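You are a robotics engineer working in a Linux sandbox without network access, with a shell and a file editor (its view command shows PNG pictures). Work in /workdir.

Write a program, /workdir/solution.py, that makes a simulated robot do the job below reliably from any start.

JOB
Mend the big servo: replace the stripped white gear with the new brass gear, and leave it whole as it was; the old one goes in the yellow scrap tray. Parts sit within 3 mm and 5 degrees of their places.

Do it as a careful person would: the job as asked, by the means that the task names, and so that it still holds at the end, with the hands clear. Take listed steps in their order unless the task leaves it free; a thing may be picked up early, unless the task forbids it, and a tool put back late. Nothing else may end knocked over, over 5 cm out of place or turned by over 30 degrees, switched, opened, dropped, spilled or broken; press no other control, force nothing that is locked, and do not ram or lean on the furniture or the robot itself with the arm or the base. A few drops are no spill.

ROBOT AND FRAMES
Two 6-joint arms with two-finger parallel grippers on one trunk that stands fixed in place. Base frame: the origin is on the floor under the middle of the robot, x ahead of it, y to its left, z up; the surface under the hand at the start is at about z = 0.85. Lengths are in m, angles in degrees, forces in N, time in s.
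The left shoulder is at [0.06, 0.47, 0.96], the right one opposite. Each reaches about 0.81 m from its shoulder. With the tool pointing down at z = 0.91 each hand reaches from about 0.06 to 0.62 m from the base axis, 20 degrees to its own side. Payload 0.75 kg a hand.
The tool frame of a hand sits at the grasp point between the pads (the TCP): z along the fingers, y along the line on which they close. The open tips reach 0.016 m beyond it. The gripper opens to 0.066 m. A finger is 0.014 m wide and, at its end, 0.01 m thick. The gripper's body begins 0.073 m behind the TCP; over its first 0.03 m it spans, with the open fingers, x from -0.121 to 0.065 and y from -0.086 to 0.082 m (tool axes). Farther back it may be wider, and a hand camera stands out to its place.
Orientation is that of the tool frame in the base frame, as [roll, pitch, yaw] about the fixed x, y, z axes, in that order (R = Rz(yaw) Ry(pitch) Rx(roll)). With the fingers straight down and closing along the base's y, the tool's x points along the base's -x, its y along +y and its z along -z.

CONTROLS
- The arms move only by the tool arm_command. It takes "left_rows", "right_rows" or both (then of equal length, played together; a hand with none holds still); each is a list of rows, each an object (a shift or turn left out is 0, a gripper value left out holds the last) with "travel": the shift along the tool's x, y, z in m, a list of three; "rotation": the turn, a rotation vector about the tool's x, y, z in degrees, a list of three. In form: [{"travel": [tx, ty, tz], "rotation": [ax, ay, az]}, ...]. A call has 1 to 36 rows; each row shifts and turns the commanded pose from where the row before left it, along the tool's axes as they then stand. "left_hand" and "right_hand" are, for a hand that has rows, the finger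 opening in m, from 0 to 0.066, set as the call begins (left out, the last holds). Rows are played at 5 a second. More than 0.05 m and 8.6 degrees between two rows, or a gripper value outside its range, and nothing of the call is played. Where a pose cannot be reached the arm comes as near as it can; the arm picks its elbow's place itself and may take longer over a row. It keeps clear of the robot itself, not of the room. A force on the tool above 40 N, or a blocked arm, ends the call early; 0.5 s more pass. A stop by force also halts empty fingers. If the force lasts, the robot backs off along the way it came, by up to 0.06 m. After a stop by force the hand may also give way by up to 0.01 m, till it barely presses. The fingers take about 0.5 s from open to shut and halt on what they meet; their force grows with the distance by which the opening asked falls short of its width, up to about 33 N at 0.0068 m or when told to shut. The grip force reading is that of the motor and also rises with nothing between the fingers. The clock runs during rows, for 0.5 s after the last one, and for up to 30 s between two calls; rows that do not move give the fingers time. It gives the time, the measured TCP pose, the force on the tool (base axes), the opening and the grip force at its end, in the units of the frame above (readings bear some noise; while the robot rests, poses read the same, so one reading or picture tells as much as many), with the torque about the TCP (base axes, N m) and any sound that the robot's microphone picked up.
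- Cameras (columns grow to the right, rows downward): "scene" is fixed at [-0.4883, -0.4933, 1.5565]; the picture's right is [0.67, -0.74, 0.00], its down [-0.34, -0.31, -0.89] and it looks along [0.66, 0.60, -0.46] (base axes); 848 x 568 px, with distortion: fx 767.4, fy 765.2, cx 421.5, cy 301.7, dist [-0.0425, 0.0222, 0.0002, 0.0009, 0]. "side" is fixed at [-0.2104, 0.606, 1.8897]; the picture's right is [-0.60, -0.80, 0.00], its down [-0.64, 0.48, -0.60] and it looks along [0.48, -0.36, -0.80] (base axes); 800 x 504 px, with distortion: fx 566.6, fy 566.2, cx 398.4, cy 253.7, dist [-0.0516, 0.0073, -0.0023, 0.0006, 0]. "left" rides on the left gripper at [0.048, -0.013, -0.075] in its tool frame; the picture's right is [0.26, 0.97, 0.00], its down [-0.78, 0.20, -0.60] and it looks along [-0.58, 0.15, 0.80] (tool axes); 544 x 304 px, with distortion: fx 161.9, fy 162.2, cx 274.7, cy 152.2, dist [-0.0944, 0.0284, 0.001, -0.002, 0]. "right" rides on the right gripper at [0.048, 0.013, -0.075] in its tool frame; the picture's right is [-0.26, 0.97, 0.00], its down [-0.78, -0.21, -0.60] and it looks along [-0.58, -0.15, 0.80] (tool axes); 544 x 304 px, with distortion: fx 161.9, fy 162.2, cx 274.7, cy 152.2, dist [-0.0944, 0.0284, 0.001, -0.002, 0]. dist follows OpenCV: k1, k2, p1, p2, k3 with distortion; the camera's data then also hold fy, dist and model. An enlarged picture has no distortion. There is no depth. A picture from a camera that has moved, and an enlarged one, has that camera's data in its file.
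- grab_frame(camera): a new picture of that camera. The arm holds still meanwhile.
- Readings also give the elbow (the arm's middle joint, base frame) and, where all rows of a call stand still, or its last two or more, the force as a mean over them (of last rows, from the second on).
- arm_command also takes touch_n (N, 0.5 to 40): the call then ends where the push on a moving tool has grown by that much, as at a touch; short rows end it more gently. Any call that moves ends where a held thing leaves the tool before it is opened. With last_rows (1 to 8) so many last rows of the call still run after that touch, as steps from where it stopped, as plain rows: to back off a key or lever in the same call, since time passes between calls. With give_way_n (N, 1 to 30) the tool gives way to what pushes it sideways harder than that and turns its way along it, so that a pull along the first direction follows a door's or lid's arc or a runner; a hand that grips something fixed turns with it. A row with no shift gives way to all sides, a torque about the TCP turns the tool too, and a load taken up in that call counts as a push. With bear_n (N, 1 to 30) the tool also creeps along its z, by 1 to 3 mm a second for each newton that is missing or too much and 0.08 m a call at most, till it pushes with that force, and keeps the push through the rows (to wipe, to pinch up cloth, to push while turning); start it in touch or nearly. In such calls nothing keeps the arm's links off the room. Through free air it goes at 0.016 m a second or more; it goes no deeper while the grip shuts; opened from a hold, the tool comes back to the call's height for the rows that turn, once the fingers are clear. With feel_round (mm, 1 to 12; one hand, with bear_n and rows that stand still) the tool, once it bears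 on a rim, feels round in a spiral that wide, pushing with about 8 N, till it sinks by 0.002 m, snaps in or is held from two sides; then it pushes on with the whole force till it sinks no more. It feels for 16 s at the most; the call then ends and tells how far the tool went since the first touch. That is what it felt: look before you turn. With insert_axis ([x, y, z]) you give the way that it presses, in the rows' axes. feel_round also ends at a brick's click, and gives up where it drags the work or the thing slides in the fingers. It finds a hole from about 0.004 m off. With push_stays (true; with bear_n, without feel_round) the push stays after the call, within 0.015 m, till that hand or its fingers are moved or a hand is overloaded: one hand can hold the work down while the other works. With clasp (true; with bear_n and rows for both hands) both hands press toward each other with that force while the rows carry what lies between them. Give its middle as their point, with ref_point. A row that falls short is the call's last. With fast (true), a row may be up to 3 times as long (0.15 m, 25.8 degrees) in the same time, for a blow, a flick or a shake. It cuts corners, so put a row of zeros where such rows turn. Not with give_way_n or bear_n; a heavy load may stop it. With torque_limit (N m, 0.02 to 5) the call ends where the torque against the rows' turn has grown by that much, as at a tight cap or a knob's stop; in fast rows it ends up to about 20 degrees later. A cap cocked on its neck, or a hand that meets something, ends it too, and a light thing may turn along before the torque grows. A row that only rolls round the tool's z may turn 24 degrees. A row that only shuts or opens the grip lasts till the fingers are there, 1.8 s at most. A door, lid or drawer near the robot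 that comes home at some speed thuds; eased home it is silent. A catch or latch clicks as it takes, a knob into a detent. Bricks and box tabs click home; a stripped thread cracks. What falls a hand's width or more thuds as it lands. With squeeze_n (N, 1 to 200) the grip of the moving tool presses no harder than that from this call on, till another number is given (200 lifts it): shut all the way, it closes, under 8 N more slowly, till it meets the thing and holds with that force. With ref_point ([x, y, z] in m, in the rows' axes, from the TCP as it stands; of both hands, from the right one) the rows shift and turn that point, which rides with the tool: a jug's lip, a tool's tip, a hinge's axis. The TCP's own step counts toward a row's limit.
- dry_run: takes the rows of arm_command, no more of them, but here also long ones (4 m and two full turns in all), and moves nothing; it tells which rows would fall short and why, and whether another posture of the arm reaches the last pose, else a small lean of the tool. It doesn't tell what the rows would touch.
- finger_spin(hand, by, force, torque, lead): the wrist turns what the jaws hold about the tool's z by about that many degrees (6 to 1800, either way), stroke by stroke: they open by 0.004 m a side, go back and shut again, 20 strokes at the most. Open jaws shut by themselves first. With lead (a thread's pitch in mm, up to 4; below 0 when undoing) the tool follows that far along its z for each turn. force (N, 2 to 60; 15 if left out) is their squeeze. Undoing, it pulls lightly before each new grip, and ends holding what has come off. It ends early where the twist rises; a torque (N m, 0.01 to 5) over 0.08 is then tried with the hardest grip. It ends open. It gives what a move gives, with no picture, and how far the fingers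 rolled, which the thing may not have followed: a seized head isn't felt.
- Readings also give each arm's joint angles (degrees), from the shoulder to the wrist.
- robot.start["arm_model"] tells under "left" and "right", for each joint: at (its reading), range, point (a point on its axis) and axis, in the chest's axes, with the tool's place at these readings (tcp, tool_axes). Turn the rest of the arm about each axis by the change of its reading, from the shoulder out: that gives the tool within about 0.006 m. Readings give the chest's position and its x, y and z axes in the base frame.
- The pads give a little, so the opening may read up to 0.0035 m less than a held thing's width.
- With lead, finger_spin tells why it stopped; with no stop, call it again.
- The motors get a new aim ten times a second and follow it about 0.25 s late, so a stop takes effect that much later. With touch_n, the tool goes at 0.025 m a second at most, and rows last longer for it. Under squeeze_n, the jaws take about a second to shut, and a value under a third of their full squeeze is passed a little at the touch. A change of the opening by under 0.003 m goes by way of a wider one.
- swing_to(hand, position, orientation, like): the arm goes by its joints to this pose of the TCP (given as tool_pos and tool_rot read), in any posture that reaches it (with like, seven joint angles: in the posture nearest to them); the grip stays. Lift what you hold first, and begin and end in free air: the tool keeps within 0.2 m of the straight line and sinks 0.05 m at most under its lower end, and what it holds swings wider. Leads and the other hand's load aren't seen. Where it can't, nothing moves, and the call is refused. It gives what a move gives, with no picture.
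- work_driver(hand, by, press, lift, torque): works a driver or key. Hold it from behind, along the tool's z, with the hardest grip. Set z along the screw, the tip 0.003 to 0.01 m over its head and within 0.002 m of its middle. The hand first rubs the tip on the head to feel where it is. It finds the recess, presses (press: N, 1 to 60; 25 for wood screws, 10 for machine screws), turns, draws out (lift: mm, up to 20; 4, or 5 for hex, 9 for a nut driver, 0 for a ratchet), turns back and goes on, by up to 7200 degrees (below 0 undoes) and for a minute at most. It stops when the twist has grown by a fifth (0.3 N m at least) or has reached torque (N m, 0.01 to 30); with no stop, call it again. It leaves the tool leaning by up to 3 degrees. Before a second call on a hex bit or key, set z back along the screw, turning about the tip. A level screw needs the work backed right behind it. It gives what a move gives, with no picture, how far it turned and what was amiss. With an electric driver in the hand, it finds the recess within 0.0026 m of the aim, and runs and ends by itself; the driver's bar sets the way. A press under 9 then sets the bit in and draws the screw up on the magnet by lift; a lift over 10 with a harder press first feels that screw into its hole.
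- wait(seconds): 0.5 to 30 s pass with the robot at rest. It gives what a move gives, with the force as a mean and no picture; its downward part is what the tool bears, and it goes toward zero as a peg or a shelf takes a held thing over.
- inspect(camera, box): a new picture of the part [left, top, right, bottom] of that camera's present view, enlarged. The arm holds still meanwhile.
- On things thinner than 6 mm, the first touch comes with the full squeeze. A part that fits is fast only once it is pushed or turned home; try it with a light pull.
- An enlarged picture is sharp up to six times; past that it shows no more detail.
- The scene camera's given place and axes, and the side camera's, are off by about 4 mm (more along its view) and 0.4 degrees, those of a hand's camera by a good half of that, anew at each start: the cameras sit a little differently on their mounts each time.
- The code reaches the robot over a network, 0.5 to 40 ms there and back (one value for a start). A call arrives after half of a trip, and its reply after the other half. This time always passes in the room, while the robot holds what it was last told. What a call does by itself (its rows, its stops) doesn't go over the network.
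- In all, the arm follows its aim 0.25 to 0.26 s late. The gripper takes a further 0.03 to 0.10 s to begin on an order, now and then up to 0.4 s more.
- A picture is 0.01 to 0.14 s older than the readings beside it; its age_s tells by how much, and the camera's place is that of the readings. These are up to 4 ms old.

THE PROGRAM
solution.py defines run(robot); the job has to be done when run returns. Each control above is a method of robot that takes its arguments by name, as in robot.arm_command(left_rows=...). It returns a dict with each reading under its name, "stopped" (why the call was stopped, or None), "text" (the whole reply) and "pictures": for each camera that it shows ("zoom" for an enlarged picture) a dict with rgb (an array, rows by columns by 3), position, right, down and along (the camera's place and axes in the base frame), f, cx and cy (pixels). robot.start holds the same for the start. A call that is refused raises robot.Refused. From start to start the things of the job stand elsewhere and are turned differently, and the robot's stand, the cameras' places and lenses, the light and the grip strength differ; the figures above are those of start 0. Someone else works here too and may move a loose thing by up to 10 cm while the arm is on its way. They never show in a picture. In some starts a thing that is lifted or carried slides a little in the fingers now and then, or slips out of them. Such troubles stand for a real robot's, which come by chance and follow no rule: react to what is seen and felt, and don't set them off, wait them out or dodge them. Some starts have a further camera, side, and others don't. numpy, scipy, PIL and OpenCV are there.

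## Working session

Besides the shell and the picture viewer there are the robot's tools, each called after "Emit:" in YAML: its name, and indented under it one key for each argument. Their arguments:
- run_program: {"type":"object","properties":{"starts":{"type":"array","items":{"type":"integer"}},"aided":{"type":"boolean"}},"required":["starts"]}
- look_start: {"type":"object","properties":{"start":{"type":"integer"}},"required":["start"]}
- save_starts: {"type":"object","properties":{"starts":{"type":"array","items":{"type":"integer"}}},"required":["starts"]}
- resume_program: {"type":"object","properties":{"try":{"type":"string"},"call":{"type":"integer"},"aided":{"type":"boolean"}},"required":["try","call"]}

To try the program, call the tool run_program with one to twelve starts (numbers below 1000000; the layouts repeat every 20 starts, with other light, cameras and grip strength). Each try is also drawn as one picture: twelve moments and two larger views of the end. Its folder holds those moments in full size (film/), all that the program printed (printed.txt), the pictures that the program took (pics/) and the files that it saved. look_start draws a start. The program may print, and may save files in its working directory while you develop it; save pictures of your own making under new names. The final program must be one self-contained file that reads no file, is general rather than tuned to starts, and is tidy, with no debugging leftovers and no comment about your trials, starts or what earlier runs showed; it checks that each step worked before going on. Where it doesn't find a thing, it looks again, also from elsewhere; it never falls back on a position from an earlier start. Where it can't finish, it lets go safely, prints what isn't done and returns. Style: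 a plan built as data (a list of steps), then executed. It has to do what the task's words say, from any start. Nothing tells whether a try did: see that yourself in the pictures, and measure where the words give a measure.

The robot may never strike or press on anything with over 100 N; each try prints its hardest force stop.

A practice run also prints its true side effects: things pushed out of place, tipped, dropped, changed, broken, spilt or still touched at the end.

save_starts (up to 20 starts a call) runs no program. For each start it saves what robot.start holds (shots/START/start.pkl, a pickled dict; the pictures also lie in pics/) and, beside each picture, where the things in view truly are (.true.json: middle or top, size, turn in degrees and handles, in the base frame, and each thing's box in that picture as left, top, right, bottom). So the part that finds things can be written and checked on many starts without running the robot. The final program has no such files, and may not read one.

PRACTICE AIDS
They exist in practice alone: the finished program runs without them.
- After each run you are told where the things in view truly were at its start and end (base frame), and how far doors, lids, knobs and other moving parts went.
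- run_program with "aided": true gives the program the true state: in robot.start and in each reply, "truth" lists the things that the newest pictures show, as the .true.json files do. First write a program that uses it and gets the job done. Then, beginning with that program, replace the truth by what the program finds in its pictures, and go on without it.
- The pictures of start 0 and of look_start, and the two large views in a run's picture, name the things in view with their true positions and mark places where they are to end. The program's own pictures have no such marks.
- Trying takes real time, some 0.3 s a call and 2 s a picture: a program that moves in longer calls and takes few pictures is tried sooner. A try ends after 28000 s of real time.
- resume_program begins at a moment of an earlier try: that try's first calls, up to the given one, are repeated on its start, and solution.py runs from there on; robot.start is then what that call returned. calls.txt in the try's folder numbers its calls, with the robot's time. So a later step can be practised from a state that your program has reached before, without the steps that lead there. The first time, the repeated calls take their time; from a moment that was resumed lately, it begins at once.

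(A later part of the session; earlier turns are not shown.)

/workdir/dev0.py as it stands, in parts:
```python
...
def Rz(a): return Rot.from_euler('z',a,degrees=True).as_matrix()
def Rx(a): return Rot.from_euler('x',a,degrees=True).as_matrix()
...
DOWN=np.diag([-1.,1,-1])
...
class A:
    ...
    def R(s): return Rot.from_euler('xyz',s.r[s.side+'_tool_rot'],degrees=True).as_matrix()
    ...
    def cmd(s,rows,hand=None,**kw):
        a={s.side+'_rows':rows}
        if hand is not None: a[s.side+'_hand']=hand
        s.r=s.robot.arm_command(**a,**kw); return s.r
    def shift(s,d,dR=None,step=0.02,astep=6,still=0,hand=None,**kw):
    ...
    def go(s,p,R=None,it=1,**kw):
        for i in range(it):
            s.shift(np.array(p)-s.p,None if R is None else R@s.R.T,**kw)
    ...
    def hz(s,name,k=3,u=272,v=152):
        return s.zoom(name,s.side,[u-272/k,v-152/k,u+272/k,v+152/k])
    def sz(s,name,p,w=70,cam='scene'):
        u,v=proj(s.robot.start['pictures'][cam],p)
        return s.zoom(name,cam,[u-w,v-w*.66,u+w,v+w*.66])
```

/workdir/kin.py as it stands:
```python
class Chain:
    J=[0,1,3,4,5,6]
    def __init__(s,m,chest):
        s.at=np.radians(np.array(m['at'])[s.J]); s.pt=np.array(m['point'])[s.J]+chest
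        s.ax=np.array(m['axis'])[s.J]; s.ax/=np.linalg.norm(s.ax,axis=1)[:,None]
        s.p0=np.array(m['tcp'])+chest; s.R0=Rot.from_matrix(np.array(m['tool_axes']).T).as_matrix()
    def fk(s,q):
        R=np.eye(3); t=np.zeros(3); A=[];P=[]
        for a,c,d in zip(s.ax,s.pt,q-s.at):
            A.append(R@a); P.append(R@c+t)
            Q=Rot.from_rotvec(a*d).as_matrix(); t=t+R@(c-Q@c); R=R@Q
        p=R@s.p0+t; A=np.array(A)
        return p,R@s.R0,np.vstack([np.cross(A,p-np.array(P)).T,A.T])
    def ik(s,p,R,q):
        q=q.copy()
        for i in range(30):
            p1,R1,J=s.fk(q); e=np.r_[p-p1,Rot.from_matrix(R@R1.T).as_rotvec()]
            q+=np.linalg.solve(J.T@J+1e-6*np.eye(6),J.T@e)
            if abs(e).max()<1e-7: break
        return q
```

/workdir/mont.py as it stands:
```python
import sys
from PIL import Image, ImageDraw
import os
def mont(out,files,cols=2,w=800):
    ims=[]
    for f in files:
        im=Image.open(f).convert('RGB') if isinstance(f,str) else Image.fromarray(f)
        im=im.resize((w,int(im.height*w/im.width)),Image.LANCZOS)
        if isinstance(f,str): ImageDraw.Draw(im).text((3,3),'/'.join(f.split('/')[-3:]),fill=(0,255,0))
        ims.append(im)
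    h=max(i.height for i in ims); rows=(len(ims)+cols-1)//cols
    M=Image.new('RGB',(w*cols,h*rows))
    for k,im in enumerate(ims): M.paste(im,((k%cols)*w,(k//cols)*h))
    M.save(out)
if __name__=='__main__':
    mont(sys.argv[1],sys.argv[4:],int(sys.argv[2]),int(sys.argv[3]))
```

```bash
cd /workdir; cat > an.py <<'E'
exec(open('dev0.py').read()); exec(open('kin.py').read())
np.set_printoptions(precision=2,suppress=True,linewidth=200,sign=' ',floatmode='fixed')
log,m=pickle.load(open('runs/006_start1/log.pkl','rb'))
ch=Chain(m,np.array([0,0,.96]))
q0=log[22]['qc']
for i,l in enumerate(log):
    if i//23 not in (2,3,5): continue
    r=l['r']; p,R,J=ch.fk(l['q']); w=p-R[:,2]*0.2
    Jw=J[:3,:3]+np.cross(J[3:,:3].T,w-p).T
    tau=np.r_[Jw.T@r['left_wrist_force'],J[3:,3:].T@r['left_torque']]
    print(np.degrees(l['qc']-q0)[i//23].round(1),np.degrees(l['q']-q0),tau, (p-log[0]['r']['left_tool_pos'])*1000, )
    if i%23==22: print()
E
python3 an.py
```

```text
0.3 [-0.26 -0.64  0.11  0.01 -0.05 -0.36] [ 0.56  0.25  0.62  0.10 -0.41 -0.01] [ 1.40  1.80  4.70]
0.6 [-0.24 -0.67  0.49 -0.01 -0.17 -0.34] [-0.50  0.19 -2.03  0.10  0.40 -0.00] [ 0.70  2.80  3.00]
0.9 [-0.23 -0.76  0.97 -0.04 -0.35 -0.43] [-0.05  0.38 -1.65  0.16  0.20 -0.01] [-0.10  4.10  1.20]
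1.2 [-0.23 -0.66  0.90 -0.11 -0.07 -0.41] [-0.47 -0.05 -0.52  0.07 -0.37 -0.02] [-0.20  4.80  0.80]
1.5 [-0.23 -0.71  1.27 -0.05 -0.11 -0.42] [-0.43 -0.50 -2.36  0.02  0.41 -0.01] [-1.20  5.90 -0.70]
1.8 [-0.22 -0.72  1.65 -0.08 -0.27 -0.41] [ 0.31 -0.49 -0.96  0.01 -0.38  0.02] [-1.80  6.90 -2.60]
1.5 [-0.24 -0.69  1.63 -0.04 -0.13 -0.42] [ 0.06  0.10  1.02  0.16 -0.41 -0.02] [-2.00  7.20 -2.70]
1.2 [-0.26 -0.66  1.57  0.04 -0.05 -0.46] [ 0.01 -0.08  0.94 -0.11  0.22  0.03] [-2.10  7.20 -2.60]
0.9 [-0.28 -0.71  1.33  0.06  0.02 -0.48] [ 0.11 -0.35  2.87 -0.05 -0.36  0.01] [-1.60  6.50 -1.00]
0.6 [-0.28 -0.69  1.23 -0.11 -0.00 -0.46] [-0.57 -0.60  2.14  0.10  0.09 -0.04] [-0.80  6.40 -0.60]
0.3 [-0.28 -0.71  1.04 -0.08 -0.02 -0.46] [ 0.10 -0.47  2.17 -0.09  0.04  0.01] [-0.40  5.60  0.50]
0.0 [-0.27 -0.70  0.39  0.02  0.09 -0.48] [ 0.50 -0.26  2.76 -0.11 -0.07  0.01] [ 0.60  3.30  3.70]
-0.3 [-0.28 -0.72 -0.05  0.07  0.10 -0.49] [-0.37 -0.54  1.07 -0.12  0.34  0.01] [ 1.50  1.70  6.10]
-0.6 [-0.28 -0.66 -0.58  0.06  0.21 -0.49] [ 0.14 -1.19  1.61  0.05 -0.13  0.05] [ 2.50  0.10  8.40]
-0.9 [-0.27 -0.67 -0.81 -0.06  0.26 -0.46] [-0.36 -0.60  2.64  0.12 -0.37 -0.02] [ 3.20 -0.40  9.70]
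-1.2 [-0.27 -0.70 -0.84  0.02  0.02 -0.47] [ 0.60 -0.27  0.36 -0.11  0.32  0.02] [ 3.50 -1.40 10.10]
-1.5 [-0.24 -0.64 -1.11 -0.01  0.08 -0.44] [ 0.03 -0.19  2.69 -0.07 -0.27 -0.04] [ 3.90 -2.20 11.00]
-1.8 [-0.25 -0.67 -1.39 -0.13  0.20 -0.43] [-0.32 -0.48  1.23  0.11  0.24 -0.03] [ 4.70 -2.60 12.70]
-1.2 [-0.23 -0.66 -1.47  0.04  0.02 -0.43] [ 0.06  0.11 -0.17  0.01 -0.20  0.04] [ 4.60 -3.80 13.10]
-0.6 [-0.23 -0.64 -1.13 -0.04 -0.04 -0.42] [ 0.00 -0.43 -2.03  0.05  0.03  0.00] [ 4.20 -2.60 11.10]
0.0 [-0.26 -0.70 -0.19 -0.03 -0.19 -0.46] [-0.20  0.37 -1.07  0.09  0.01  0.03] [ 2.50  0.40  6.70]
0.6 [-0.24 -0.72  0.45 -0.04 -0.22 -0.44] [-0.53 -0.01 -1.25  0.04 -0.21 -0.02] [ 1.00  2.60  3.60]
0.0 [-0.26 -0.69  0.40 -0.10 -0.12 -0.45] [-0.74 -0.23  2.23  0.11 -0.26 -0.05] [ 1.20  2.90  3.60]

0.3 [-0.25 -0.70  0.37  0.04 -0.12 -0.46] [-0.18  0.34  0.85 -0.09 -0.01 -0.03] [ 0.80  2.50  3.80]
0.6 [-0.26 -0.70  0.37  0.18 -0.15 -0.49] [-0.67  0.20  0.72 -0.11 -0.01  0.01] [ 0.50  2.20  3.80]
0.9 [-0.27 -0.63  0.25  0.77 -0.08 -0.50] [ 0.25 -0.18  0.44 -0.08  0.16  0.00] [-1.00  0.90  3.90]
1.2 [-0.25 -0.69  0.33  0.83 -0.18 -0.49] [-0.49  0.16  0.65 -0.09  0.01 -0.05] [-1.30  0.70  4.00]
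1.5 [-0.25 -0.69  0.29  1.42 -0.13 -0.59] [ 0.19  0.13  0.13 -0.10  0.26  0.03] [-3.00 -0.40  4.20]
1.8 [-0.26 -0.68  0.29  1.47 -0.21 -0.51] [ 0.08 -0.40 -0.71 -0.10  0.37 -0.04] [-2.90 -0.70  4.20]
1.5 [-0.26 -0.68  0.29  1.47 -0.21 -0.51] [ 0.02  0.30 -0.43 -0.14  0.35  0.01] [-2.90 -0.70  4.20]
1.2 [-0.28 -0.71  0.33  1.39 -0.28 -0.62] [ 0.33  0.31 -0.11  0.07  0.27  0.04] [-2.50 -0.50  4.20]
0.9 [-0.23 -0.70  0.30  0.74 -0.20 -0.45] [-0.20  0.33  0.45  0.11  0.04 -0.02] [-1.10  0.60  4.20]
0.6 [-0.24 -0.69  0.28  0.74 -0.19 -0.46] [ 0.12  0.10  0.70  0.12 -0.02  0.02] [-1.00  0.60  4.20]
0.3 [-0.23 -0.72  0.33  0.21 -0.31 -0.46] [-0.29  0.06  0.19  0.09  0.02 -0.02] [ 0.60  1.40  4.20]
0.0 [-0.20 -0.70  0.28  0.07 -0.24 -0.41] [-0.12  0.25  0.78  0.13 -0.01  0.02] [ 0.80  1.50  4.30]
-0.3 [-0.19 -0.68  0.25  0.07 -0.23 -0.40] [ 0.53 -0.19  0.40  0.11  0.01  0.03] [ 0.80  1.40  4.30]
-0.6 [-0.21 -0.67  0.25 -0.52 -0.27 -0.43] [ 0.40 -0.31  0.03  0.12  0.02 -0.00] [ 2.70  2.50  4.20]
-0.9 [-0.22 -0.66  0.24 -0.52 -0.26 -0.44] [ 0.61 -0.52  0.04  0.09  0.01  0.01] [ 2.80  2.50  4.20]
-1.2 [-0.24 -0.69  0.26 -1.12 -0.28 -0.46] [-0.37 -0.16 -0.04  0.11  0.05 -0.03] [ 4.60  3.70  4.30]
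-1.5 [-0.24 -0.66  0.21 -1.12 -0.24 -0.47] [ 0.53  0.33  0.57  0.12  0.03  0.06] [ 4.70  3.60  4.40]
-1.8 [-0.24 -0.70  0.30 -1.71 -0.31 -0.47] [ 0.26  0.35  0.16  0.16  0.01 -0.00] [ 6.30  4.80  4.30]
-1.2 [-0.25 -0.64  0.10 -1.50  0.07 -0.43] [-0.17 -0.90  2.52 -0.11 -0.38 -0.00] [ 5.60  4.90  4.80]
-0.6 [-0.23 -0.65  0.08 -0.91  0.11 -0.40] [-0.14 -0.54 -0.36 -0.11  0.38 -0.02] [ 3.70  3.80  4.90]
0.0 [-0.24 -0.64  0.08 -0.27  0.03 -0.40] [ 0.12  0.21 -0.01 -0.12  0.41 -0.00] [ 2.00  2.40  4.80]
0.6 [-0.22 -0.66  0.10  0.35  0.19 -0.37] [ 0.43 -0.35  2.68 -0.09 -0.39 -0.01] [-0.30  1.70  4.90]
0.0 [-0.24 -0.67  0.09  0.27  0.16 -0.48] [ 0.31 -0.75  0.25  0.11  0.32  0.02] [ 0.20  1.80  5.00]

0.3 [-0.28 -0.59 -0.17 -0.15  0.43 -0.46] [-0.01 -1.06  0.07  0.13  0.36  0.03] [ 1.80  2.60  5.70]
0.6 [-0.28 -0.57 -0.19 -0.01  0.40 -0.28] [ 0.12 -0.89  0.23 -0.12  0.35 -0.04] [ 1.50  2.20  5.70]
0.9 [-0.28 -0.58 -0.18 -0.10  0.35  0.13] [-0.07 -0.96  0.45  0.06  0.27 -0.02] [ 1.80  2.20  5.70]
1.2 [-0.28 -0.62 -0.16  0.07  0.11  0.31] [ 0.04 -0.75 -0.23 -0.11  0.35 -0.07] [ 1.70  1.30  5.90]
1.5 [-0.25 -0.65 -0.11 -0.02  0.04  0.75] [ 0.06 -1.03  1.58  0.10 -0.36  0.02] [ 1.80  1.30  5.90]
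1.8 [-0.24 -0.62 -0.17 -0.07  0.16  1.07] [ 0.07 -0.88  1.46  0.10 -0.37 -0.06] [ 1.80  1.50  6.00]
1.5 [-0.24 -0.60 -0.23 -0.07  0.19  1.07] [-0.29 -0.69  1.30  0.09 -0.35  0.00] [ 1.90  1.40  6.10]
1.2 [-0.25 -0.57 -0.26 -0.14 -0.08  0.87] [ 0.46 -0.17 -1.31  0.13  0.39  0.04] [ 2.70  0.60  6.00]
0.9 [-0.22 -0.51 -0.35 -0.19  0.03  0.70] [-0.19  0.41  0.58  0.13 -0.24  0.02] [ 2.70  0.60  6.00]
0.6 [-0.22 -0.50 -0.34 -0.19  0.02  0.50] [ 0.11  0.01  0.55  0.11 -0.22  0.07] [ 2.70  0.60  5.90]
0.3 [-0.23 -0.52 -0.31 -0.19  0.01  0.30] [ 0.23 -0.10  0.34  0.14 -0.23  0.10] [ 2.70  0.70  5.90]
0.0 [-0.23 -0.52 -0.31 -0.19  0.00  0.10] [ 0.09 -0.73  0.16  0.13 -0.24  0.10] [ 2.70  0.70  5.90]
-0.3 [-0.26 -0.55 -0.27 -0.05 -0.04 -0.56] [-0.11  0.11  0.41  0.10 -0.27  0.01] [ 2.50  0.60  5.90]
-0.6 [-0.26 -0.49 -0.34 -0.10  0.05 -0.84] [ 0.04 -0.18  0.44  0.15 -0.23  0.06] [ 2.60  0.70  5.80]
-0.9 [-0.26 -0.49 -0.34 -0.10  0.05 -1.04] [-0.03  0.06  0.70  0.13 -0.24  0.05] [ 2.60  0.70  5.80]
-1.2 [-0.29 -0.47 -0.36 -0.07  0.20 -1.28] [ 0.13  0.33  1.28  0.12 -0.38  0.09] [ 2.50  1.10  5.80]
-1.5 [-0.23 -0.51 -0.31 -0.16  0.13 -1.81] [-0.71 -0.39  0.56  0.11 -0.27  0.06] [ 2.40  1.00  5.80]
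-1.8 [-0.23 -0.51 -0.31 -0.16  0.13 -1.91] [-0.24 -0.56  0.40  0.11 -0.30  0.08] [ 2.40  1.00  5.80]
-1.2 [-0.22 -0.52 -0.30 -0.16  0.12 -1.90] [-0.53  0.10  0.73  0.12 -0.27  0.03] [ 2.30  1.00  5.80]
-0.6 [-0.24 -0.48 -0.32  0.07  0.13 -1.55] [-0.06 -0.31  0.11  0.01 -0.17 -0.05] [ 1.80  0.60  5.60]
0.0 [-0.24 -0.44 -0.37  0.01  0.24 -0.94] [-0.11 -0.61  1.84  0.07 -0.36 -0.00] [ 1.90  0.80  5.60]
0.6 [-0.22 -0.53 -0.26 -0.19 -0.04  0.01] [ 0.06 -0.57 -1.39  0.12  0.35 -0.02] [ 2.60  0.70  5.70]
0.0 [-0.22 -0.52 -0.25 -0.19 -0.06 -0.19] [-0.01 -0.14  0.43  0.14 -0.22  0.07] [ 2.60  0.70  5.60]
```

```bash
cd /workdir; cat > t.py <<'E'
def run(robot):
    a=A(robot)
    m=pickle.load(open('/workdir/shots/1/start.pkl','rb'))['arm_model']['left']
    ch=Chain(m,np.array([0,0,0.96]))
    np.set_printoptions(precision=2,suppress=True,linewidth=200,sign=' ',floatmode='fixed')
    p0=a.p
    def pr(tag):
        r=a.r; q=ch.ik(a.p,a.R,np.radians(np.array(a.r['left_joint angles'])[ch.J]))
        p,R,J=ch.fk(q); w=p-R[:,2]*0.2
        Jw=J[:3,:3]+np.cross(J[3:,:3].T,w-p).T
        tau=np.r_[Jw.T@r['left_wrist_force'],J[3:,3:].T@r['left_torque']]
        print(tag,(a.p-p0)*1000,r['left_tool_rot'],tau)
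    rot=lambda d:dict(rotation=[0,0,d]); tv=lambda *d:dict(travel=[x/1000 for x in d])
    for i in range(8): a.cmd([rot(1.5),rot(-1.5)]); pr('roll1.5')
    for i in range(8): a.cmd([rot(6),rot(-6)]); pr('roll6')
    for i in range(8): a.cmd([tv(0,0,-5),tv(0,0,5)]); pr('z5')
    for i in range(8): a.cmd([tv(0,0,-20),tv(0,0,0),tv(0,0,20)]); pr('z20')
    for i in range(12): a.cmd([rot(1.5),dict(rot(-1.5),travel=[0,0.0003,0])]); pr('y.3')
    for i in range(16): a.cmd([rot(1.5),dict(rot(-1.5),travel=[0.0003,0,0])]); pr('x.3')
E
cat dev0.py kin.py t.py > solution.py
```

```text
(no output)
```

Emit:
resume_program:
  try: "005_start1"
  call: 62

```text
start 1: the program ran to its end; ended at 112 s after 60 calls; force stops 0; side effects: none; picture: runs/008_start1/film.png
truly, at the start (base frame, m): new brass gear middle [0.341, -0.022, 0.858], turned -106.0 degrees; black gear cover middle [0.305, 0.08, 0.912], turned -90.0 degrees; red servo horn middle [0.305, 0.061, 0.934], turned -90.0 degrees; scrap tray top [0.295, -0.15, 0.854], turned -90.0 degrees; yellow scrap tray middle [0.295, -0.15, 0.862], turned -90.0 degrees; aa battery middle [0.37, -0.34, 0.857], turned -77.0 degrees; big servo leaflet middle [0.335, 0.462, 0.983], turned -89.0 degrees; camera tripod middle [0.705, 0.062, 1.115], turned -39.0 degrees; wire cutters handle middle [0.552, 0.084, 0.856], turned to -0.0 degrees (shut 0.0, open 22.0); wire cutters middle [0.553, 0.052, 0.855], turned -21.0 degrees; tripod pan head middle [0.665, 0.094, 1.398], turned to -0.0 degrees (shut -180.0, open 180.0)
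truly, at the end (base frame, m): new brass gear middle [0.341, -0.022, 0.858], turned -106.0 degrees; black gear cover middle [0.394, 0.05, 0.862], turned -91.0 degrees; red servo horn middle [0.394, 0.153, 0.858], turned -90.0 degrees; stripped white gear middle [0.305, 0.081, 0.908], turned -90.0 degrees; scrap tray top [0.295, -0.15, 0.854], turned -90.0 degrees; yellow scrap tray middle [0.295, -0.15, 0.862], turned -90.0 degrees; wire cutters middle [0.553, 0.052, 0.855], turned -21.0 degrees; wire cutters handle middle [0.552, 0.084, 0.856], turned to -0.0 degrees (shut 0.0, open 22.0); aa battery middle [0.37, -0.34, 0.857], turned -77.0 degrees; camera tripod middle [0.705, 0.062, 1.115], turned -39.0 degrees; big servo leaflet middle [0.335, 0.462, 0.983], turned -89.0 degrees
truly, parts that move: wire cutters handle turns from 0 (shut) to 22 (open) degrees: -0 at the start, -0 to -0 on the way, -0 at the end; tripod pan head turns from -180 (shut) to 180 (open) degrees: -0 at the start, -0 to -0 on the way, -0 at the end
31  0.01]
z20 [-2.60 -0.50  6.50] [-179.8, -0.3, 90.1] [ 0.65  0.21 -2.26 -0.06  0.33 -0.03]
z20 [-2.90  0.00  4.50] [-179.7, -0.5, 90.1] [-0.19  0.96 -2.10 -0.08  0.32 -0.02]
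y.3 [-2.40  0.00  2.90] [-179.8, -0.4, 89.8] [-0.25  1.48 -1.44 -0.13  0.06 -0.06]
y.3 [-2.30  0.50  2.90] [-179.7, -0.5, 90.0] [-0.22  1.67  0.79 -0.08 -0.20 -0.05]
y.3 [-1.60  0.80  3.10] [-179.9, -0.6, 90.0] [-0.73  1.30 -1.75  0.13  0.34 -0.03]
y.3 [-2.40  0.50  3.00] [-179.8, -0.5, 89.9] [ 0.32  1.55 -0.04 -0.12 -0.09 -0.07]
y.3 [-2.70  0.50  3.10] [-179.7, -0.5, 89.9] [ 0.54  0.93  0.50 -0.09 -0.35 -0.06]
y.3 [-1.40  0.50  3.20] [-180.0, -0.4, 89.9] [ 0.00  0.76 -1.79  0.12  0.40 -0.01]
y.3 [-1.50  0.90  3.20] [-179.9, -0.5, 90.1] [ 0.09  1.73  1.43  0.11 -0.35  0.00]
y.3 [-1.40  1.20  3.60] [-179.8, -0.5, 90.0] [-0.24  0.46  1.42  0.08 -0.40 -0.03]
y.3 [-1.80  1.10  3.80] [-179.7, -0.5, 89.6] [ 0.46  0.08  2.77 -0.07 -0.41 -0.03]
y.3 [-0.80  1.90  3.80] [-179.9, -0.6, 90.1] [ 0.09  0.27  1.62  0.07 -0.37 -0.07]
y.3 [-0.50  1.80  3.90] [-179.9, -0.5, 90.2] [-0.09  0.02 -0.13  0.09  0.34 -0.04]
y.3 [-1.10  1.60  4.20] [-179.7, -0.4, 89.9] [ 0.14  0.02  1.97 -0.13 -0.12 -0.05]
x.3 [-0.60  1.90  4.40] [-179.9, -0.5, 90.1] [-0.23 -0.27  2.21  0.09 -0.38 -0.01]
x.3 [-0.40  1.80  4.60] [-179.9, -0.5, 90.1] [-0.41  0.46  1.16  0.07 -0.17 -0.06]
x.3 [-0.10  2.00  4.70] [-179.9, -0.5, 90.1] [-0.14 -0.00  0.63  0.11 -0.11 -0.03]
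x.3 [-0.10  1.90  4.80] [-179.9, -0.5, 90.1] [ 0.06  0.60  0.71  0.09 -0.17 -0.05]
x.3 [-0.10  1.90  4.80] [-179.9, -0.4, 90.2] [ 0.25 -0.22  0.48  0.15 -0.18 -0.03]
x.3 [ 0.90  2.20  5.00] [-179.9, -0.5, 90.2] [-0.56  0.52 -0.62  0.14  0.03 -0.06]
x.3 [ 0.80  2.20  5.00] [-179.9, -0.5, 90.3] [-0.14  0.55 -0.59  0.11  0.02 -0.02]
x.3 [ 0.80  2.40  4.70] [-179.9, -0.5, 89.9] [ 0.08  0.96 -2.03  0.00  0.27 -0.01]
x.3 [ 0.90  2.70  3.50] [-179.8, -0.4, 89.9] [ 0.21  1.14 -1.90 -0.12  0.08 -0.02]
x.3 [ 1.20  3.10  3.40] [-179.9, -0.5, 90.1] [-0.07  1.21 -1.21  0.09 -0.13 -0.02]
x.3 [ 1.00  3.20  3.30] [-179.8, -0.5, 90.1] [ 0.30  1.74 -0.21  0.12 -0.35 -0.00]
x.3 [ 0.70  3.20  3.20] [-179.7, -0.5, 89.7] [ 0.30  0.88 -1.71 -0.13  0.14 -0.02]
x.3 [ 1.10  3.50  3.40] [-179.8, -0.6, 89.8] [ 0.16  1.76 -0.21  0.08 -0.39 -0.01]
x.3 [ 0.80  3.80  0.90] [-179.7, -0.6, 89.8] [ 0.16  1.84 -2.28 -0.16  0.38 -0.06]
x.3 [ 0.80  3.90  0.90] [-179.7, -0.6, 90.0] [ 0.13  1.81 -2.18 -0.08  0.37 -0.05]
x.3 [ 1.10  4.30  0.80] [-179.8, -0.7, 90.1] [-0.15  2.36 -1.40  0.11  0.19 -0.00]
```

```bash
cd /workdir; cat runs/008_start1/printed.txt | head -42
```

```text
roll1.5 [-2.20 -0.20 -1.00] [-179.6, -0.9, 90.1] [ 0.24  2.53 -2.09 -0.08  0.23 -0.03]
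roll1.5 [-2.50 -0.30 -1.00] [-179.5, -0.8, 90.1] [ 0.20  2.63 -0.21 -0.13 -0.33 -0.05]
roll1.5 [-2.20  0.30 -0.90] [-179.6, -1.0, 90.1] [-0.39  3.06  0.32  0.10 -0.41 -0.05]
roll1.5 [-2.50  0.30 -0.70] [-179.6, -0.9, 89.7] [ 0.00  2.51  0.58 -0.14 -0.36 -0.04]
roll1.5 [-2.80  0.00 -0.80] [-179.5, -0.9, 89.9] [-0.25  1.98  0.31 -0.14 -0.18 -0.03]
roll1.5 [-3.00 -0.10 -0.60] [-179.4, -0.9, 89.9] [ 0.24  1.88  0.16 -0.12 -0.17 -0.04]
roll1.5 [-2.70  0.10 -0.50] [-179.5, -0.9, 89.8] [ 0.35  2.53  0.61 -0.10 -0.16 -0.03]
roll1.5 [-2.90  0.00 -0.30] [-179.5, -0.9, 89.8] [ 0.01  2.24  0.56 -0.09 -0.18  0.00]
roll6 [-2.50  0.50 -0.10] [-179.6, -1.0, 90.1] [-0.30  2.21  1.02  0.12 -0.38 -0.00]
roll6 [-2.80  0.40  0.10] [-179.6, -0.9, 89.6] [ 0.25  2.55  0.51 -0.13 -0.16 -0.04]
roll6 [-3.00  0.30  0.20] [-179.5, -0.9, 89.7] [-0.31  1.78  0.13 -0.11 -0.13 -0.01]
roll6 [-2.80  0.40  0.40] [-179.6, -0.9, 89.7] [ 0.21  2.00  0.25 -0.11 -0.20 -0.02]
roll6 [-3.10  0.40  0.60] [-179.5, -0.9, 89.8] [-0.08  1.54 -0.76 -0.12  0.20 -0.01]
roll6 [-3.30  0.40  0.60] [-179.5, -0.8, 89.7] [ 0.13  1.44 -0.92 -0.07  0.15 -0.09]
roll6 [-3.20  0.50  0.70] [-179.6, -0.9, 89.8] [-0.35  1.59 -0.73 -0.11  0.17 -0.07]
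roll6 [-3.40  0.50  0.70] [-179.5, -0.8, 89.9] [-0.03  1.91 -0.71 -0.09  0.17 -0.03]
z5 [-3.60  1.00  0.80] [-179.4, -1.0, 90.0] [ 0.01  1.51 -0.27 -0.09  0.39 -0.04]
z5 [-3.50  1.00  1.00] [-179.5, -0.9, 90.0] [ 0.14  1.63 -0.63 -0.11  0.35 -0.03]
z5 [-3.60  1.20  1.10] [-179.4, -1.0, 90.0] [ 0.34  1.28 -0.39 -0.06  0.36 -0.03]
z5 [-3.30  0.80  1.70] [-179.5, -0.9, 90.0] [-0.32  1.09 -0.21 -0.09  0.39 -0.02]
z5 [-3.30  0.80  1.90] [-179.5, -0.8, 90.0] [ 0.37  1.61 -0.91 -0.12  0.37 -0.02]
z5 [-3.20  0.70  2.00] [-179.5, -0.8, 90.0] [ 0.23  1.40 -1.00 -0.08  0.36 -0.02]
z5 [-3.30  0.50  2.70] [-179.5, -0.8, 90.0] [ 0.35  1.04 -1.10 -0.07  0.34 -0.05]
z5 [-3.10  0.30  2.80] [-179.6, -0.7, 90.0] [-0.01  1.31 -1.27 -0.08  0.36 -0.02]
z20 [-3.00  0.00  3.90] [-179.7, -0.6, 90.0] [ 0.04  1.49 -2.13 -0.07  0.32 -0.05]
z20 [-3.10  0.20  3.70] [-179.6, -0.6, 90.0] [ 0.16  1.54 -2.07 -0.10  0.31 -0.05]
z20 [-3.00  0.10  3.60] [-179.7, -0.5, 90.1] [-0.05  1.26 -2.06 -0.07  0.34 -0.05]
z20 [-3.20  0.50  3.30] [-179.6, -0.6, 90.1] [ 0.27  1.30 -2.23 -0.11  0.35 -0.02]
z20 [-3.10  0.10  4.90] [-179.7, -0.5, 90.1] [ 0.17  1.53 -2.05 -0.05  0.30 -0.04]
z20 [-3.00 -0.10  4.70] [-179.7, -0.5, 90.1] [ 0.22  1.13 -1.97 -0.06  0.31  0.01]
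z20 [-2.60 -0.50  6.50] [-179.8, -0.3, 90.1] [ 0.65  0.21 -2.26 -0.06  0.33 -0.03]
z20 [-2.90  0.00  4.50] [-179.7, -0.5, 90.1] [-0.19  0.96 -2.10 -0.08  0.32 -0.02]
y.3 [-2.40  0.00  2.90] [-179.8, -0.4, 89.8] [-0.25  1.48 -1.44 -0.13  0.06 -0.06]
y.3 [-2.30  0.50  2.90] [-179.7, -0.5, 90.0] [-0.22  1.67  0.79 -0.08 -0.20 -0.05]
y.3 [-1.60  0.80  3.10] [-179.9, -0.6, 90.0] [-0.73  1.30 -1.75  0.13  0.34 -0.03]
y.3 [-2.40  0.50  3.00] [-179.8, -0.5, 89.9] [ 0.32  1.55 -0.04 -0.12 -0.09 -0.07]
y.3 [-2.70  0.50  3.10] [-179.7, -0.5, 89.9] [ 0.54  0.93  0.50 -0.09 -0.35 -0.06]
y.3 [-1.40  0.50  3.20] [-180.0, -0.4, 89.9] [ 0.00  0.76 -1.79  0.12  0.40 -0.01]
y.3 [-1.50  0.90  3.20] [-179.9, -0.5, 90.1] [ 0.09  1.73  1.43  0.11 -0.35  0.00]
y.3 [-1.40  1.20  3.60] [-179.8, -0.5, 90.0] [-0.24  0.46  1.42  0.08 -0.40 -0.03]
y.3 [-1.80  1.10  3.80] [-179.7, -0.5, 89.6] [ 0.46  0.08  2.77 -0.07 -0.41 -0.03]
y.3 [-0.80  1.90  3.80] [-179.9, -0.6, 90.1] [ 0.09  0.27  1.62  0.07 -0.37 -0.07]
```

```bash
cd /workdir
cat > t.py <<'E'
def run(robot):
    a=A(robot)
    cov=np.array([0.305,0.08,0.912]); g=cov+[0,.001,-.004]
    R=Rz(-90)@DOWN
    a.go(g+[0,0,0.05],R,it=2)
    a.go(g+[0,0,0.014],R,it=3); a.log('at gear')
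    a.hz('w0',2,v=80); a.hz('w0z',5,v=125)
    a.shift([0,0,0],still=4,hand=0); a.log('grip')
    a.hz('w1',2,v=80); a.hz('w1z',5,v=125); a.sz('w1s',g,45)
    for i in range(8):
        a.shift([0,0,0.004]); a.log('pull')
    a.shift([0,0,0.02]); a.hz('w2',2,v=80); a.sz('w2s',g+[0,0,.02],55)
    spot=np.array([0.295,-0.15,0.854])
    a.go(g+[0,0,0.09],R)
    print(robot.dry_run(left_rows=[dict(travel=(a.R.T@(spot+[0,0,.03]-a.p)).tolist())])['text'])
    Rt=Rx(-35)@R
    a.go(spot+[0,0,0.1],Rt); a.log('tray'); a.hz('t0',1);a.go(spot+[0,0,0.03],Rt,it=2); a.log('tray'); a.sz('t1s',spot+[0,0,.04],120)
    a.shift([0,0,-0.02],touch_n=6); a.log('touch')
    a.shift([0,0,0],still=3,hand=0.045); a.shift([0,0,.1]);
    b=np.array([0.341, -0.022, 0.858])
    a.go(b+[0,0,.1],R,hand=.066); a.go(b+[0,0,.05],R,it=2); a.hz('b0',2,v=80); a.hz('b0z',6,v=90)
    a.go(b+[0,0,.014],R,it=3); a.log('at brass'); a.hz('b1z',5,v=125); a.sz('b1s',b+[0,0,.04],120)
    a.shift([0,0,0],still=4,hand=0); a.log('grip'); a.hz('b2z',5,v=125)
    a.shift([0,0,.1]); a.go(g+[0,0,.07],R,it=2); a.hz('b3',2,v=80); a.sz('b3s',g+[0,0,.03],55)
    a.go(g+[0,0,.04],R,it=3); a.hz('b4',2,v=80); a.hz('b4z',5,v=125); a.sz('b4s',g+[0,0,.015],45)
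E
cat dev0.py kin.py t.py > solution.py
```

```text
(no output)
```

Emit:
resume_program:
  try: "005_start1"
  call: 62

```text
start 1: the program crashed; ended at 62 s after 10 calls; force stops 0; side effects: gear stripped is still touched; picture: runs/009_start1/film.png
truly, at the start (base frame, m): new brass gear middle [0.341, -0.022, 0.858], turned -106.0 degrees; black gear cover middle [0.305, 0.08, 0.912], turned -90.0 degrees; red servo horn middle [0.305, 0.061, 0.934], turned -90.0 degrees; scrap tray top [0.295, -0.15, 0.854], turned -90.0 degrees; yellow scrap tray middle [0.295, -0.15, 0.862], turned -90.0 degrees; aa battery middle [0.37, -0.34, 0.857], turned -77.0 degrees; big servo leaflet middle [0.335, 0.462, 0.983], turned -89.0 degrees; camera tripod middle [0.705, 0.062, 1.115], turned -39.0 degrees; wire cutters handle middle [0.552, 0.084, 0.856], turned to -0.0 degrees (shut 0.0, open 22.0); wire cutters middle [0.553, 0.052, 0.855], turned -21.0 degrees; tripod pan head middle [0.665, 0.094, 1.398], turned to -0.0 degrees (shut -180.0, open 180.0)
truly, at the end (base frame, m): new brass gear middle [0.341, -0.022, 0.858], turned -106.0 degrees; black gear cover middle [0.394, 0.05, 0.862], turned -91.0 degrees; red servo horn middle [0.394, 0.153, 0.858], turned -90.0 degrees; stripped white gear middle [0.305, 0.081, 0.908], turned -92.0 degrees; scrap tray top [0.295, -0.15, 0.854], turned -90.0 degrees; yellow scrap tray middle [0.295, -0.15, 0.862], turned -90.0 degrees; wire cutters middle [0.553, 0.052, 0.855], turned -21.0 degrees; wire cutters handle middle [0.552, 0.084, 0.856], turned to -0.0 degrees (shut 0.0, open 22.0); aa battery middle [0.37, -0.34, 0.857], turned -77.0 degrees; big servo leaflet middle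 [0.335, 0.462, 0.983], turned -89.0 degrees; camera tripod middle [0.705, 0.062, 1.115], turned -39.0 degrees; servo connector middle [0.741, 0.111, 0.852], turned 9.0 degrees
truly, parts that move: wire cutters handle turns from 0 (shut) to 22 (open) degrees: -0 at the start, -0 to -0 on the way, -0 at the end; tripod pan head turns from -180 (shut) to 180 (open) degrees: -0 at the start, -0 to -0 on the way, -0 at the end
at gear t 59.2 p [0.3048, 0.0831, 0.9181] rot [-179.7, -0.5, 90.1] F [-8.8, 13.9, -0.8] T [-0.35, -0.19, -0.03] w 0.0661 0.1 None []
grip t 61.6 p [0.305, 0.0829, 0.9181] rot [-179.7, -0.5, 90.1] F [-3.8, 6.0, 1.6] T [0.06, 0.14, -0.03] w 0.0249 32.7 None []
Traceback (most recent call last):
  File "solution.py", line 77, in run
    a.hz('w1',2,v=80); a.hz('w1z',5,v=125); a.sz('w1s',g,45)
                                            ~~~~^^^^^^^^^^^^
  File "solution.py", line 47, in sz
    u,v=proj(s.robot.start['pictures'][cam],p)
             ~~~~~~~~~~~~~~~~~~~~~~~~~^^^^^
KeyError: 'scene'
```

```bash
cd /workdir; cat runs/009_start1/printed.txt | cut -c1-190| head -22;  python3 mont.py v/a.png 2 700 runs/009_start1/z_{w1z,w2,w2s,t1s,b1z,b2z,b4,b4s}.png
```

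```text
at gear t 59.2 p [0.3048, 0.0831, 0.9181] rot [-179.7, -0.5, 90.1] F [-8.8, 13.9, -0.8] T [-0.35, -0.19, -0.03] w 0.0661 0.1 None []
grip t 61.6 p [0.305, 0.0829, 0.9181] rot [-179.7, -0.5, 90.1] F [-3.8, 6.0, 1.6] T [0.06, 0.14, -0.03] w 0.0249 32.7 None []
Traceback (most recent call last):
  File "solution.py", line 77, in run
    a.hz('w1',2,v=80); a.hz('w1z',5,v=125); a.sz('w1s',g,45)
                                            ~~~~^^^^^^^^^^^^
  File "solution.py", line 47, in sz
    u,v=proj(s.robot.start['pictures'][cam],p)
             ~~~~~~~~~~~~~~~~~~~~~~~~~^^^^^
KeyError: 'scene'Traceback (most recent call last):
  File "/workdir/mont.py", line 16, in <module>
    mont(sys.argv[1],sys.argv[4:],int(sys.argv[2]),int(sys.argv[3]))
    ~~~~^^^^^^^^^^^^^^^^^^^^^^^^^^^^^^^^^^^^^^^^^^^^^^^^^^^^^^^^^^^^
  File "/workdir/mont.py", line 7, in mont
    im=Image.open(f).convert('RGB') if isinstance(f,str) else Image.fromarray(f)
       ~~~~~~~~~~^^^
    fp = builtins.open(filename, "rb")
FileNotFoundError: [Errno 2] No such file or directory: 'runs/009_start1/z_w2.png'
```

View /workdir/v/a.png

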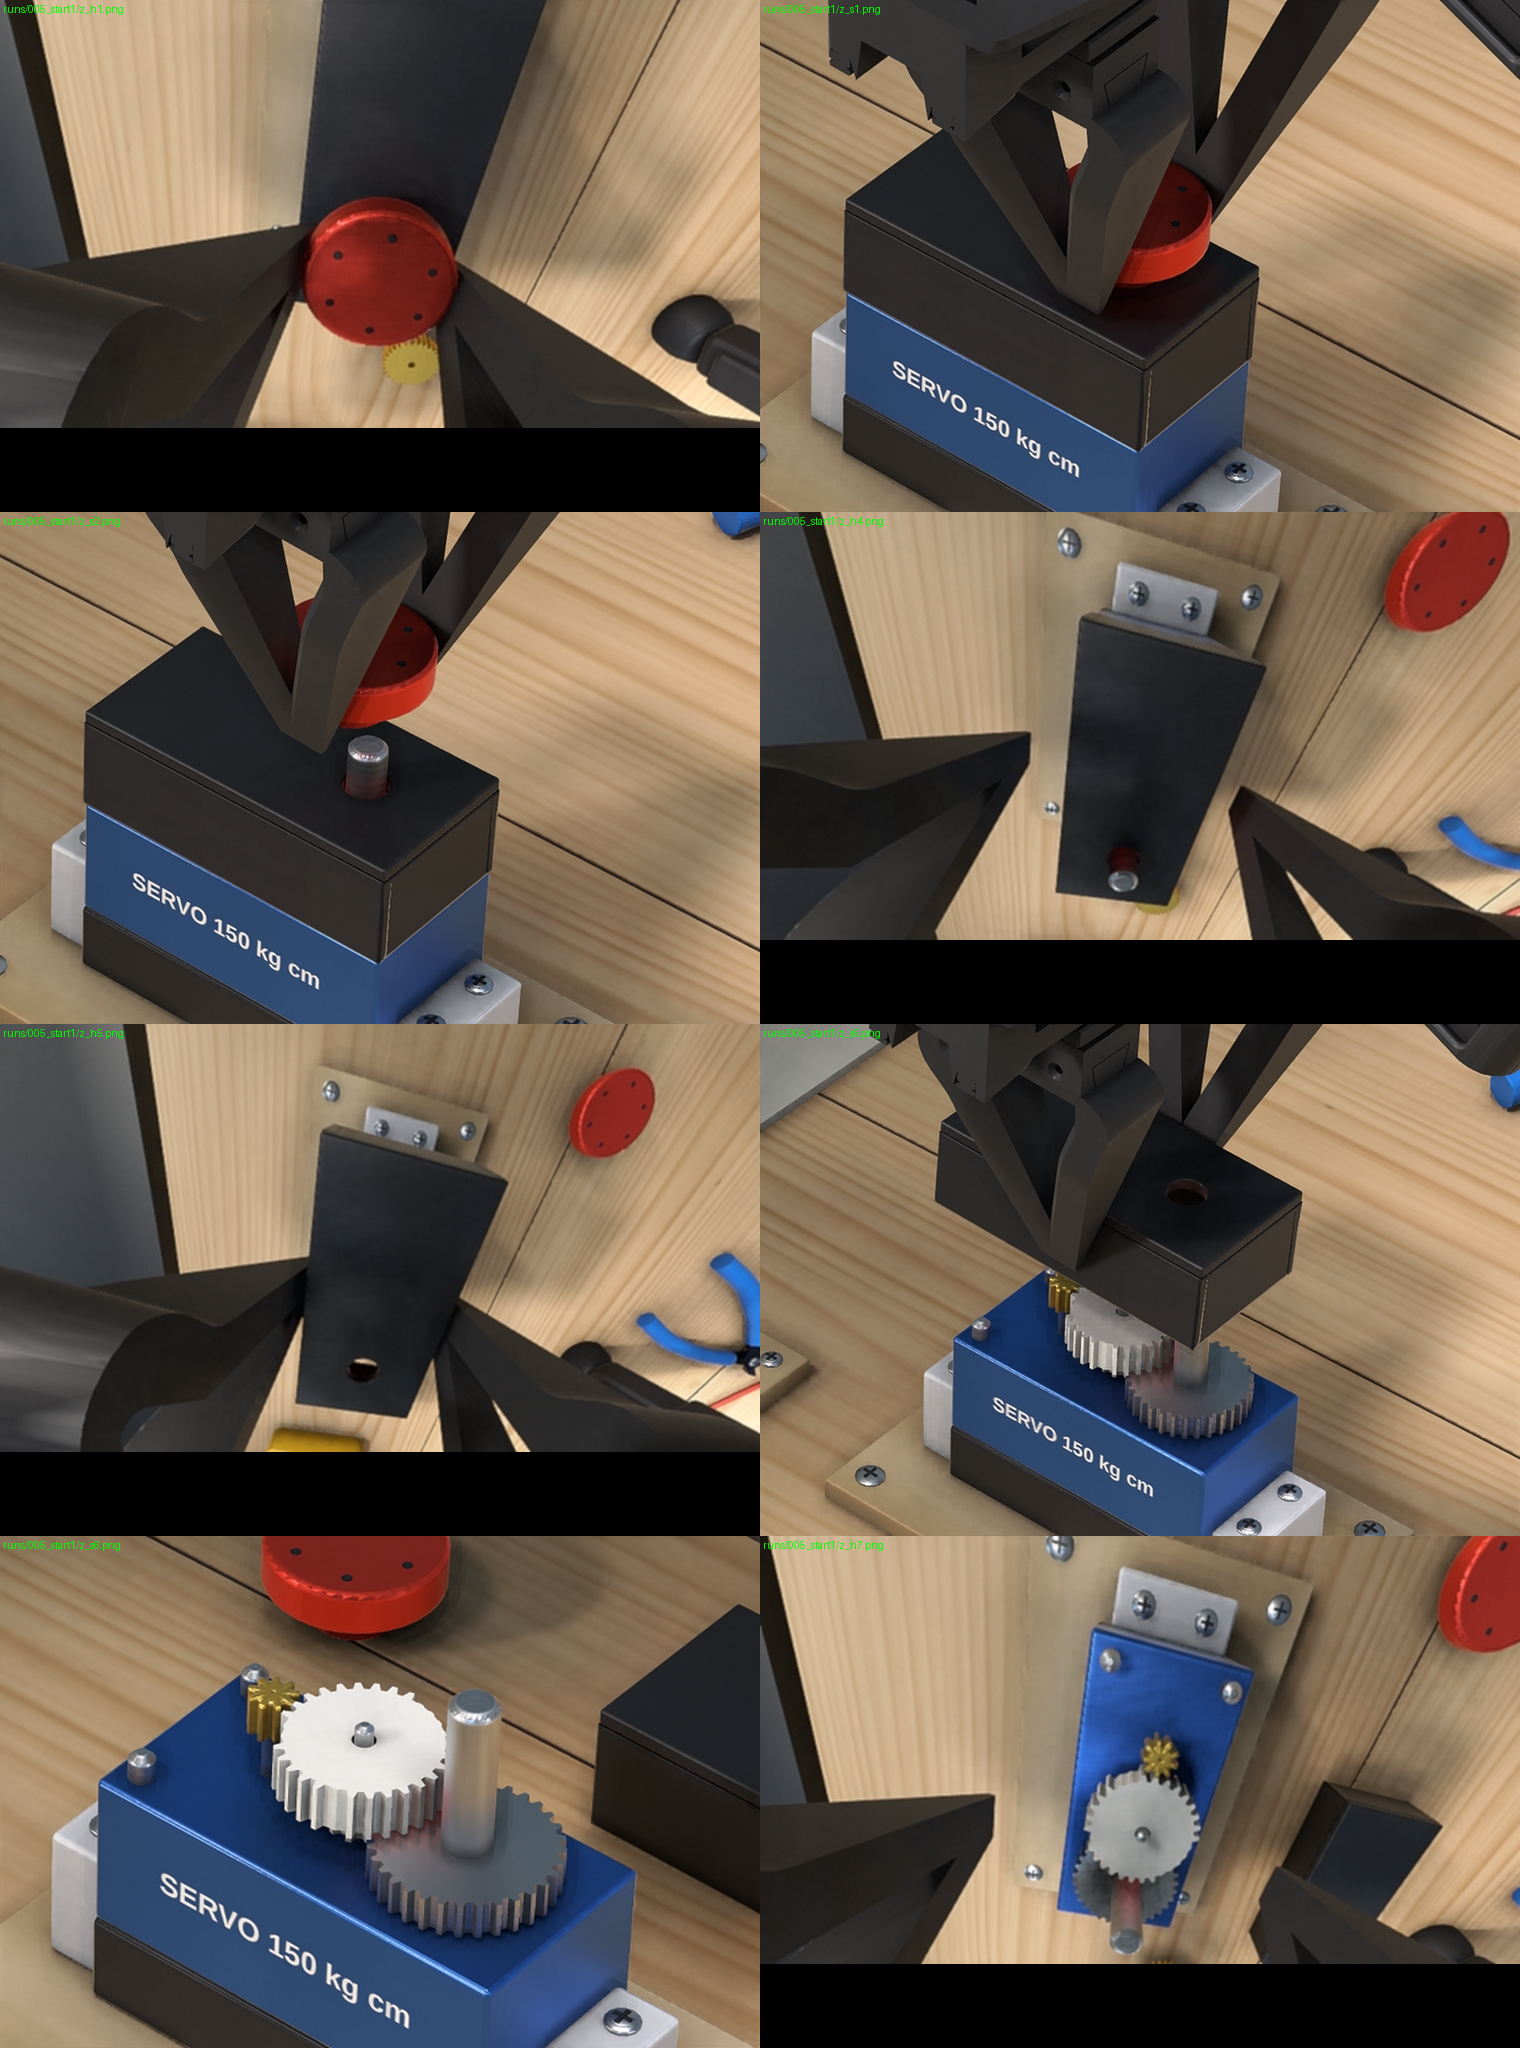

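```bash
cd /workdir; sed -i "s#u,v=proj(s.robot.start\['pictures'\]\[cam\],p)#u,v=proj((s.robot.start if cam in s.robot.start['pictures'] else pickle.load(open('/workdir/shots/1/start.pkl','rb')))['pictures'][cam],p)#" dev0.py; cat dev0.py kin.py t.py > solution.py; rm v/a.png
```

```text
(no output)
```

Emit:
resume_program:
  try: "005_start1"
  call: 62

```text
start 1: the program ran to its end; ended at 99 s after 55 calls; force stops 0; side effects: gear new is still touched; picture: runs/010_start1/film.png
truly, at the start (base frame, m): new brass gear middle [0.341, -0.022, 0.858], turned -106.0 degrees; black gear cover middle [0.305, 0.08, 0.912], turned -90.0 degrees; red servo horn middle [0.305, 0.061, 0.934], turned -90.0 degrees; scrap tray top [0.295, -0.15, 0.854], turned -90.0 degrees; yellow scrap tray middle [0.295, -0.15, 0.862], turned -90.0 degrees; aa battery middle [0.37, -0.34, 0.857], turned -77.0 degrees; big servo leaflet middle [0.335, 0.462, 0.983], turned -89.0 degrees; camera tripod middle [0.705, 0.062, 1.115], turned -39.0 degrees; wire cutters handle middle [0.552, 0.084, 0.856], turned to -0.0 degrees (shut 0.0, open 22.0); wire cutters middle [0.553, 0.052, 0.855], turned -21.0 degrees; tripod pan head middle [0.665, 0.094, 1.398], turned to -0.0 degrees (shut -180.0, open 180.0)
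truly, at the end (base frame, m): new brass gear middle [0.305, 0.082, 0.938], turned -105.0 degrees; black gear cover middle [0.394, 0.05, 0.862], turned -91.0 degrees; red servo horn middle [0.394, 0.153, 0.858], turned -90.0 degrees; stripped white gear middle [0.285, -0.159, 0.863], turned -86.0 degrees; scrap tray top [0.287, -0.151, 0.854], turned -90.0 degrees; yellow scrap tray middle [0.287, -0.151, 0.862], turned -90.0 degrees; wire cutters middle [0.553, 0.052, 0.855], turned -21.0 degrees; wire cutters handle middle [0.552, 0.084, 0.856], turned to -0.0 degrees (shut 0.0, open 22.0); aa battery middle [0.37, -0.34, 0.857], turned -77.0 degrees; big servo leaflet middle [0.335, 0.462, 0.983], turned -89.0 degrees; camera tripod middle [0.705, 0.062, 1.115], turned -39.0 degrees; servo connector middle [0.741, 0.111, 0.852], turned 9.0 degrees
truly, parts that move: wire cutters handle turns from 0 (shut) to 22 (open) degrees: -0 at the start, -0 to -0 on the way, -0 at the end; tripod pan head turns from -180 (shut) to 180 (open) degrees: -0 at the start, -0 to -0 on the way, -0 at the end
at gear t 59.1 p [0.3055, 0.0819, 0.92] rot [180.0, 0.0, 90.1] F [-1.0, 0.5, 3.6] T [0.05, -0.08, 0.06] w 0.0661 0.1 None []
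grip t 61.4 p [0.3048, 0.0834, 0.9179] rot [-179.6, -0.6, 90.1] F [-3.1, 3.2, 2.2] T [0.09, 0.15, 0.02] w 0.0248 32.9 None []
pull t 63.1 p [0.3047, 0.0836, 0.9179] rot [-179.6, -0.7, 90.1] F [-6.5, 11.8, -6.3] T [-0.35, -0.13, 0.01] w 0.0248 33.3 None []
pull t 63.8 p [0.305, 0.0835, 0.9207] rot [-179.5, -1.0, 90.1] F [-7.2, 11.9, -5.0] T [-0.35, -0.17, 0.01] w 0.0248 33.2 None []
pull t 64.6 p [0.3048, 0.0835, 0.9219] rot [-179.4, -1.1, 90.1] F [-5.0, 8.5, -7.7] T [-0.39, -0.21, -0.01] w 0.0248 32.9 None []
pull t 65.3 p [0.3048, 0.0837, 0.9243] rot [-179.3, -1.2, 90.1] F [-3.2, 6.8, -7.0] T [-0.35, -0.2, -0.05] w 0.0248 32.8 None []
pull t 66.0 p [0.3047, 0.0837, 0.9263] rot [-179.2, -1.4, 90.1] F [-2.9, 4.9, -8.1] T [-0.4, -0.22, -0.03] w 0.0248 33.1 None []
pull t 66.8 p [0.3046, 0.0834, 0.9288] rot [-179.1, -1.5, 90.1] F [-2.6, 3.9, -9.1] T [-0.36, -0.32, -0.04] w 0.0248 33.1 None []
pull t 67.5 p [0.3046, 0.0833, 0.9318] rot [-179.0, -1.7, 90.1] F [-2.8, 1.9, -9.0] T [-0.32, -0.35, -0.02] w 0.0248 32.7 None []
pull t 68.2 p [0.3046, 0.0831, 0.9345] rot [-178.9, -1.8, 90.1] F [-1.3, 1.1, -10.3] T [-0.34, -0.33, -0.01] w 0.0248 33.1 None []
left hand would fall short: row 1 (row 1: the arm is stretched; short by 0.105 m and 0.0 degrees; no clear posture reaches the last pose from here)
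tray t 73.8 p [0.2983, -0.1482, 0.9745] rot [178.2, 35.6, 89.1] F [-13.0, 27.5, -5.3] T [0.37, 0.02, -0.12] w 0.0248 32.8 None []
tray t 76.2 p [0.2943, -0.1504, 0.8806] rot [-179.8, 34.8, 90.1] F [5.1, -9.3, 4.3] T [0.15, 0.25, -0.07] w 0.0248 32.4 None []
touch t 78.6 p [0.2951, -0.1526, 0.8724] rot [179.8, 35.5, 90.0] F [-7.1, 16.9, -2.1] T [-0.35, -0.1, 0.13] w 0.0248 32.9 stopped in row 1 (left hand): the force on the tool changed by as much as was asked; the commanded pose now lies on the row's line, as far along as the tool got ["stopped in row 1 (left hand): the force on the tool changed by as much as was asked; the commanded pose now lies on the row's line, as far along as the tool got"]
at brass t 88.5 p [0.3404, -0.021, 0.8684] rot [-179.8, -0.4, 89.8] F [2.5, -2.9, 4.6] T [0.46, 0.24, -0.05] w 0.0659 0.2 None []
grip t 91.2 p [0.3398, -0.0211, 0.8687] rot [-179.8, -0.4, 89.7] F [-13.6, 26.1, 0.0] T [-0.35, -0.09, -0.04] w 0.026 33.3 None []
```

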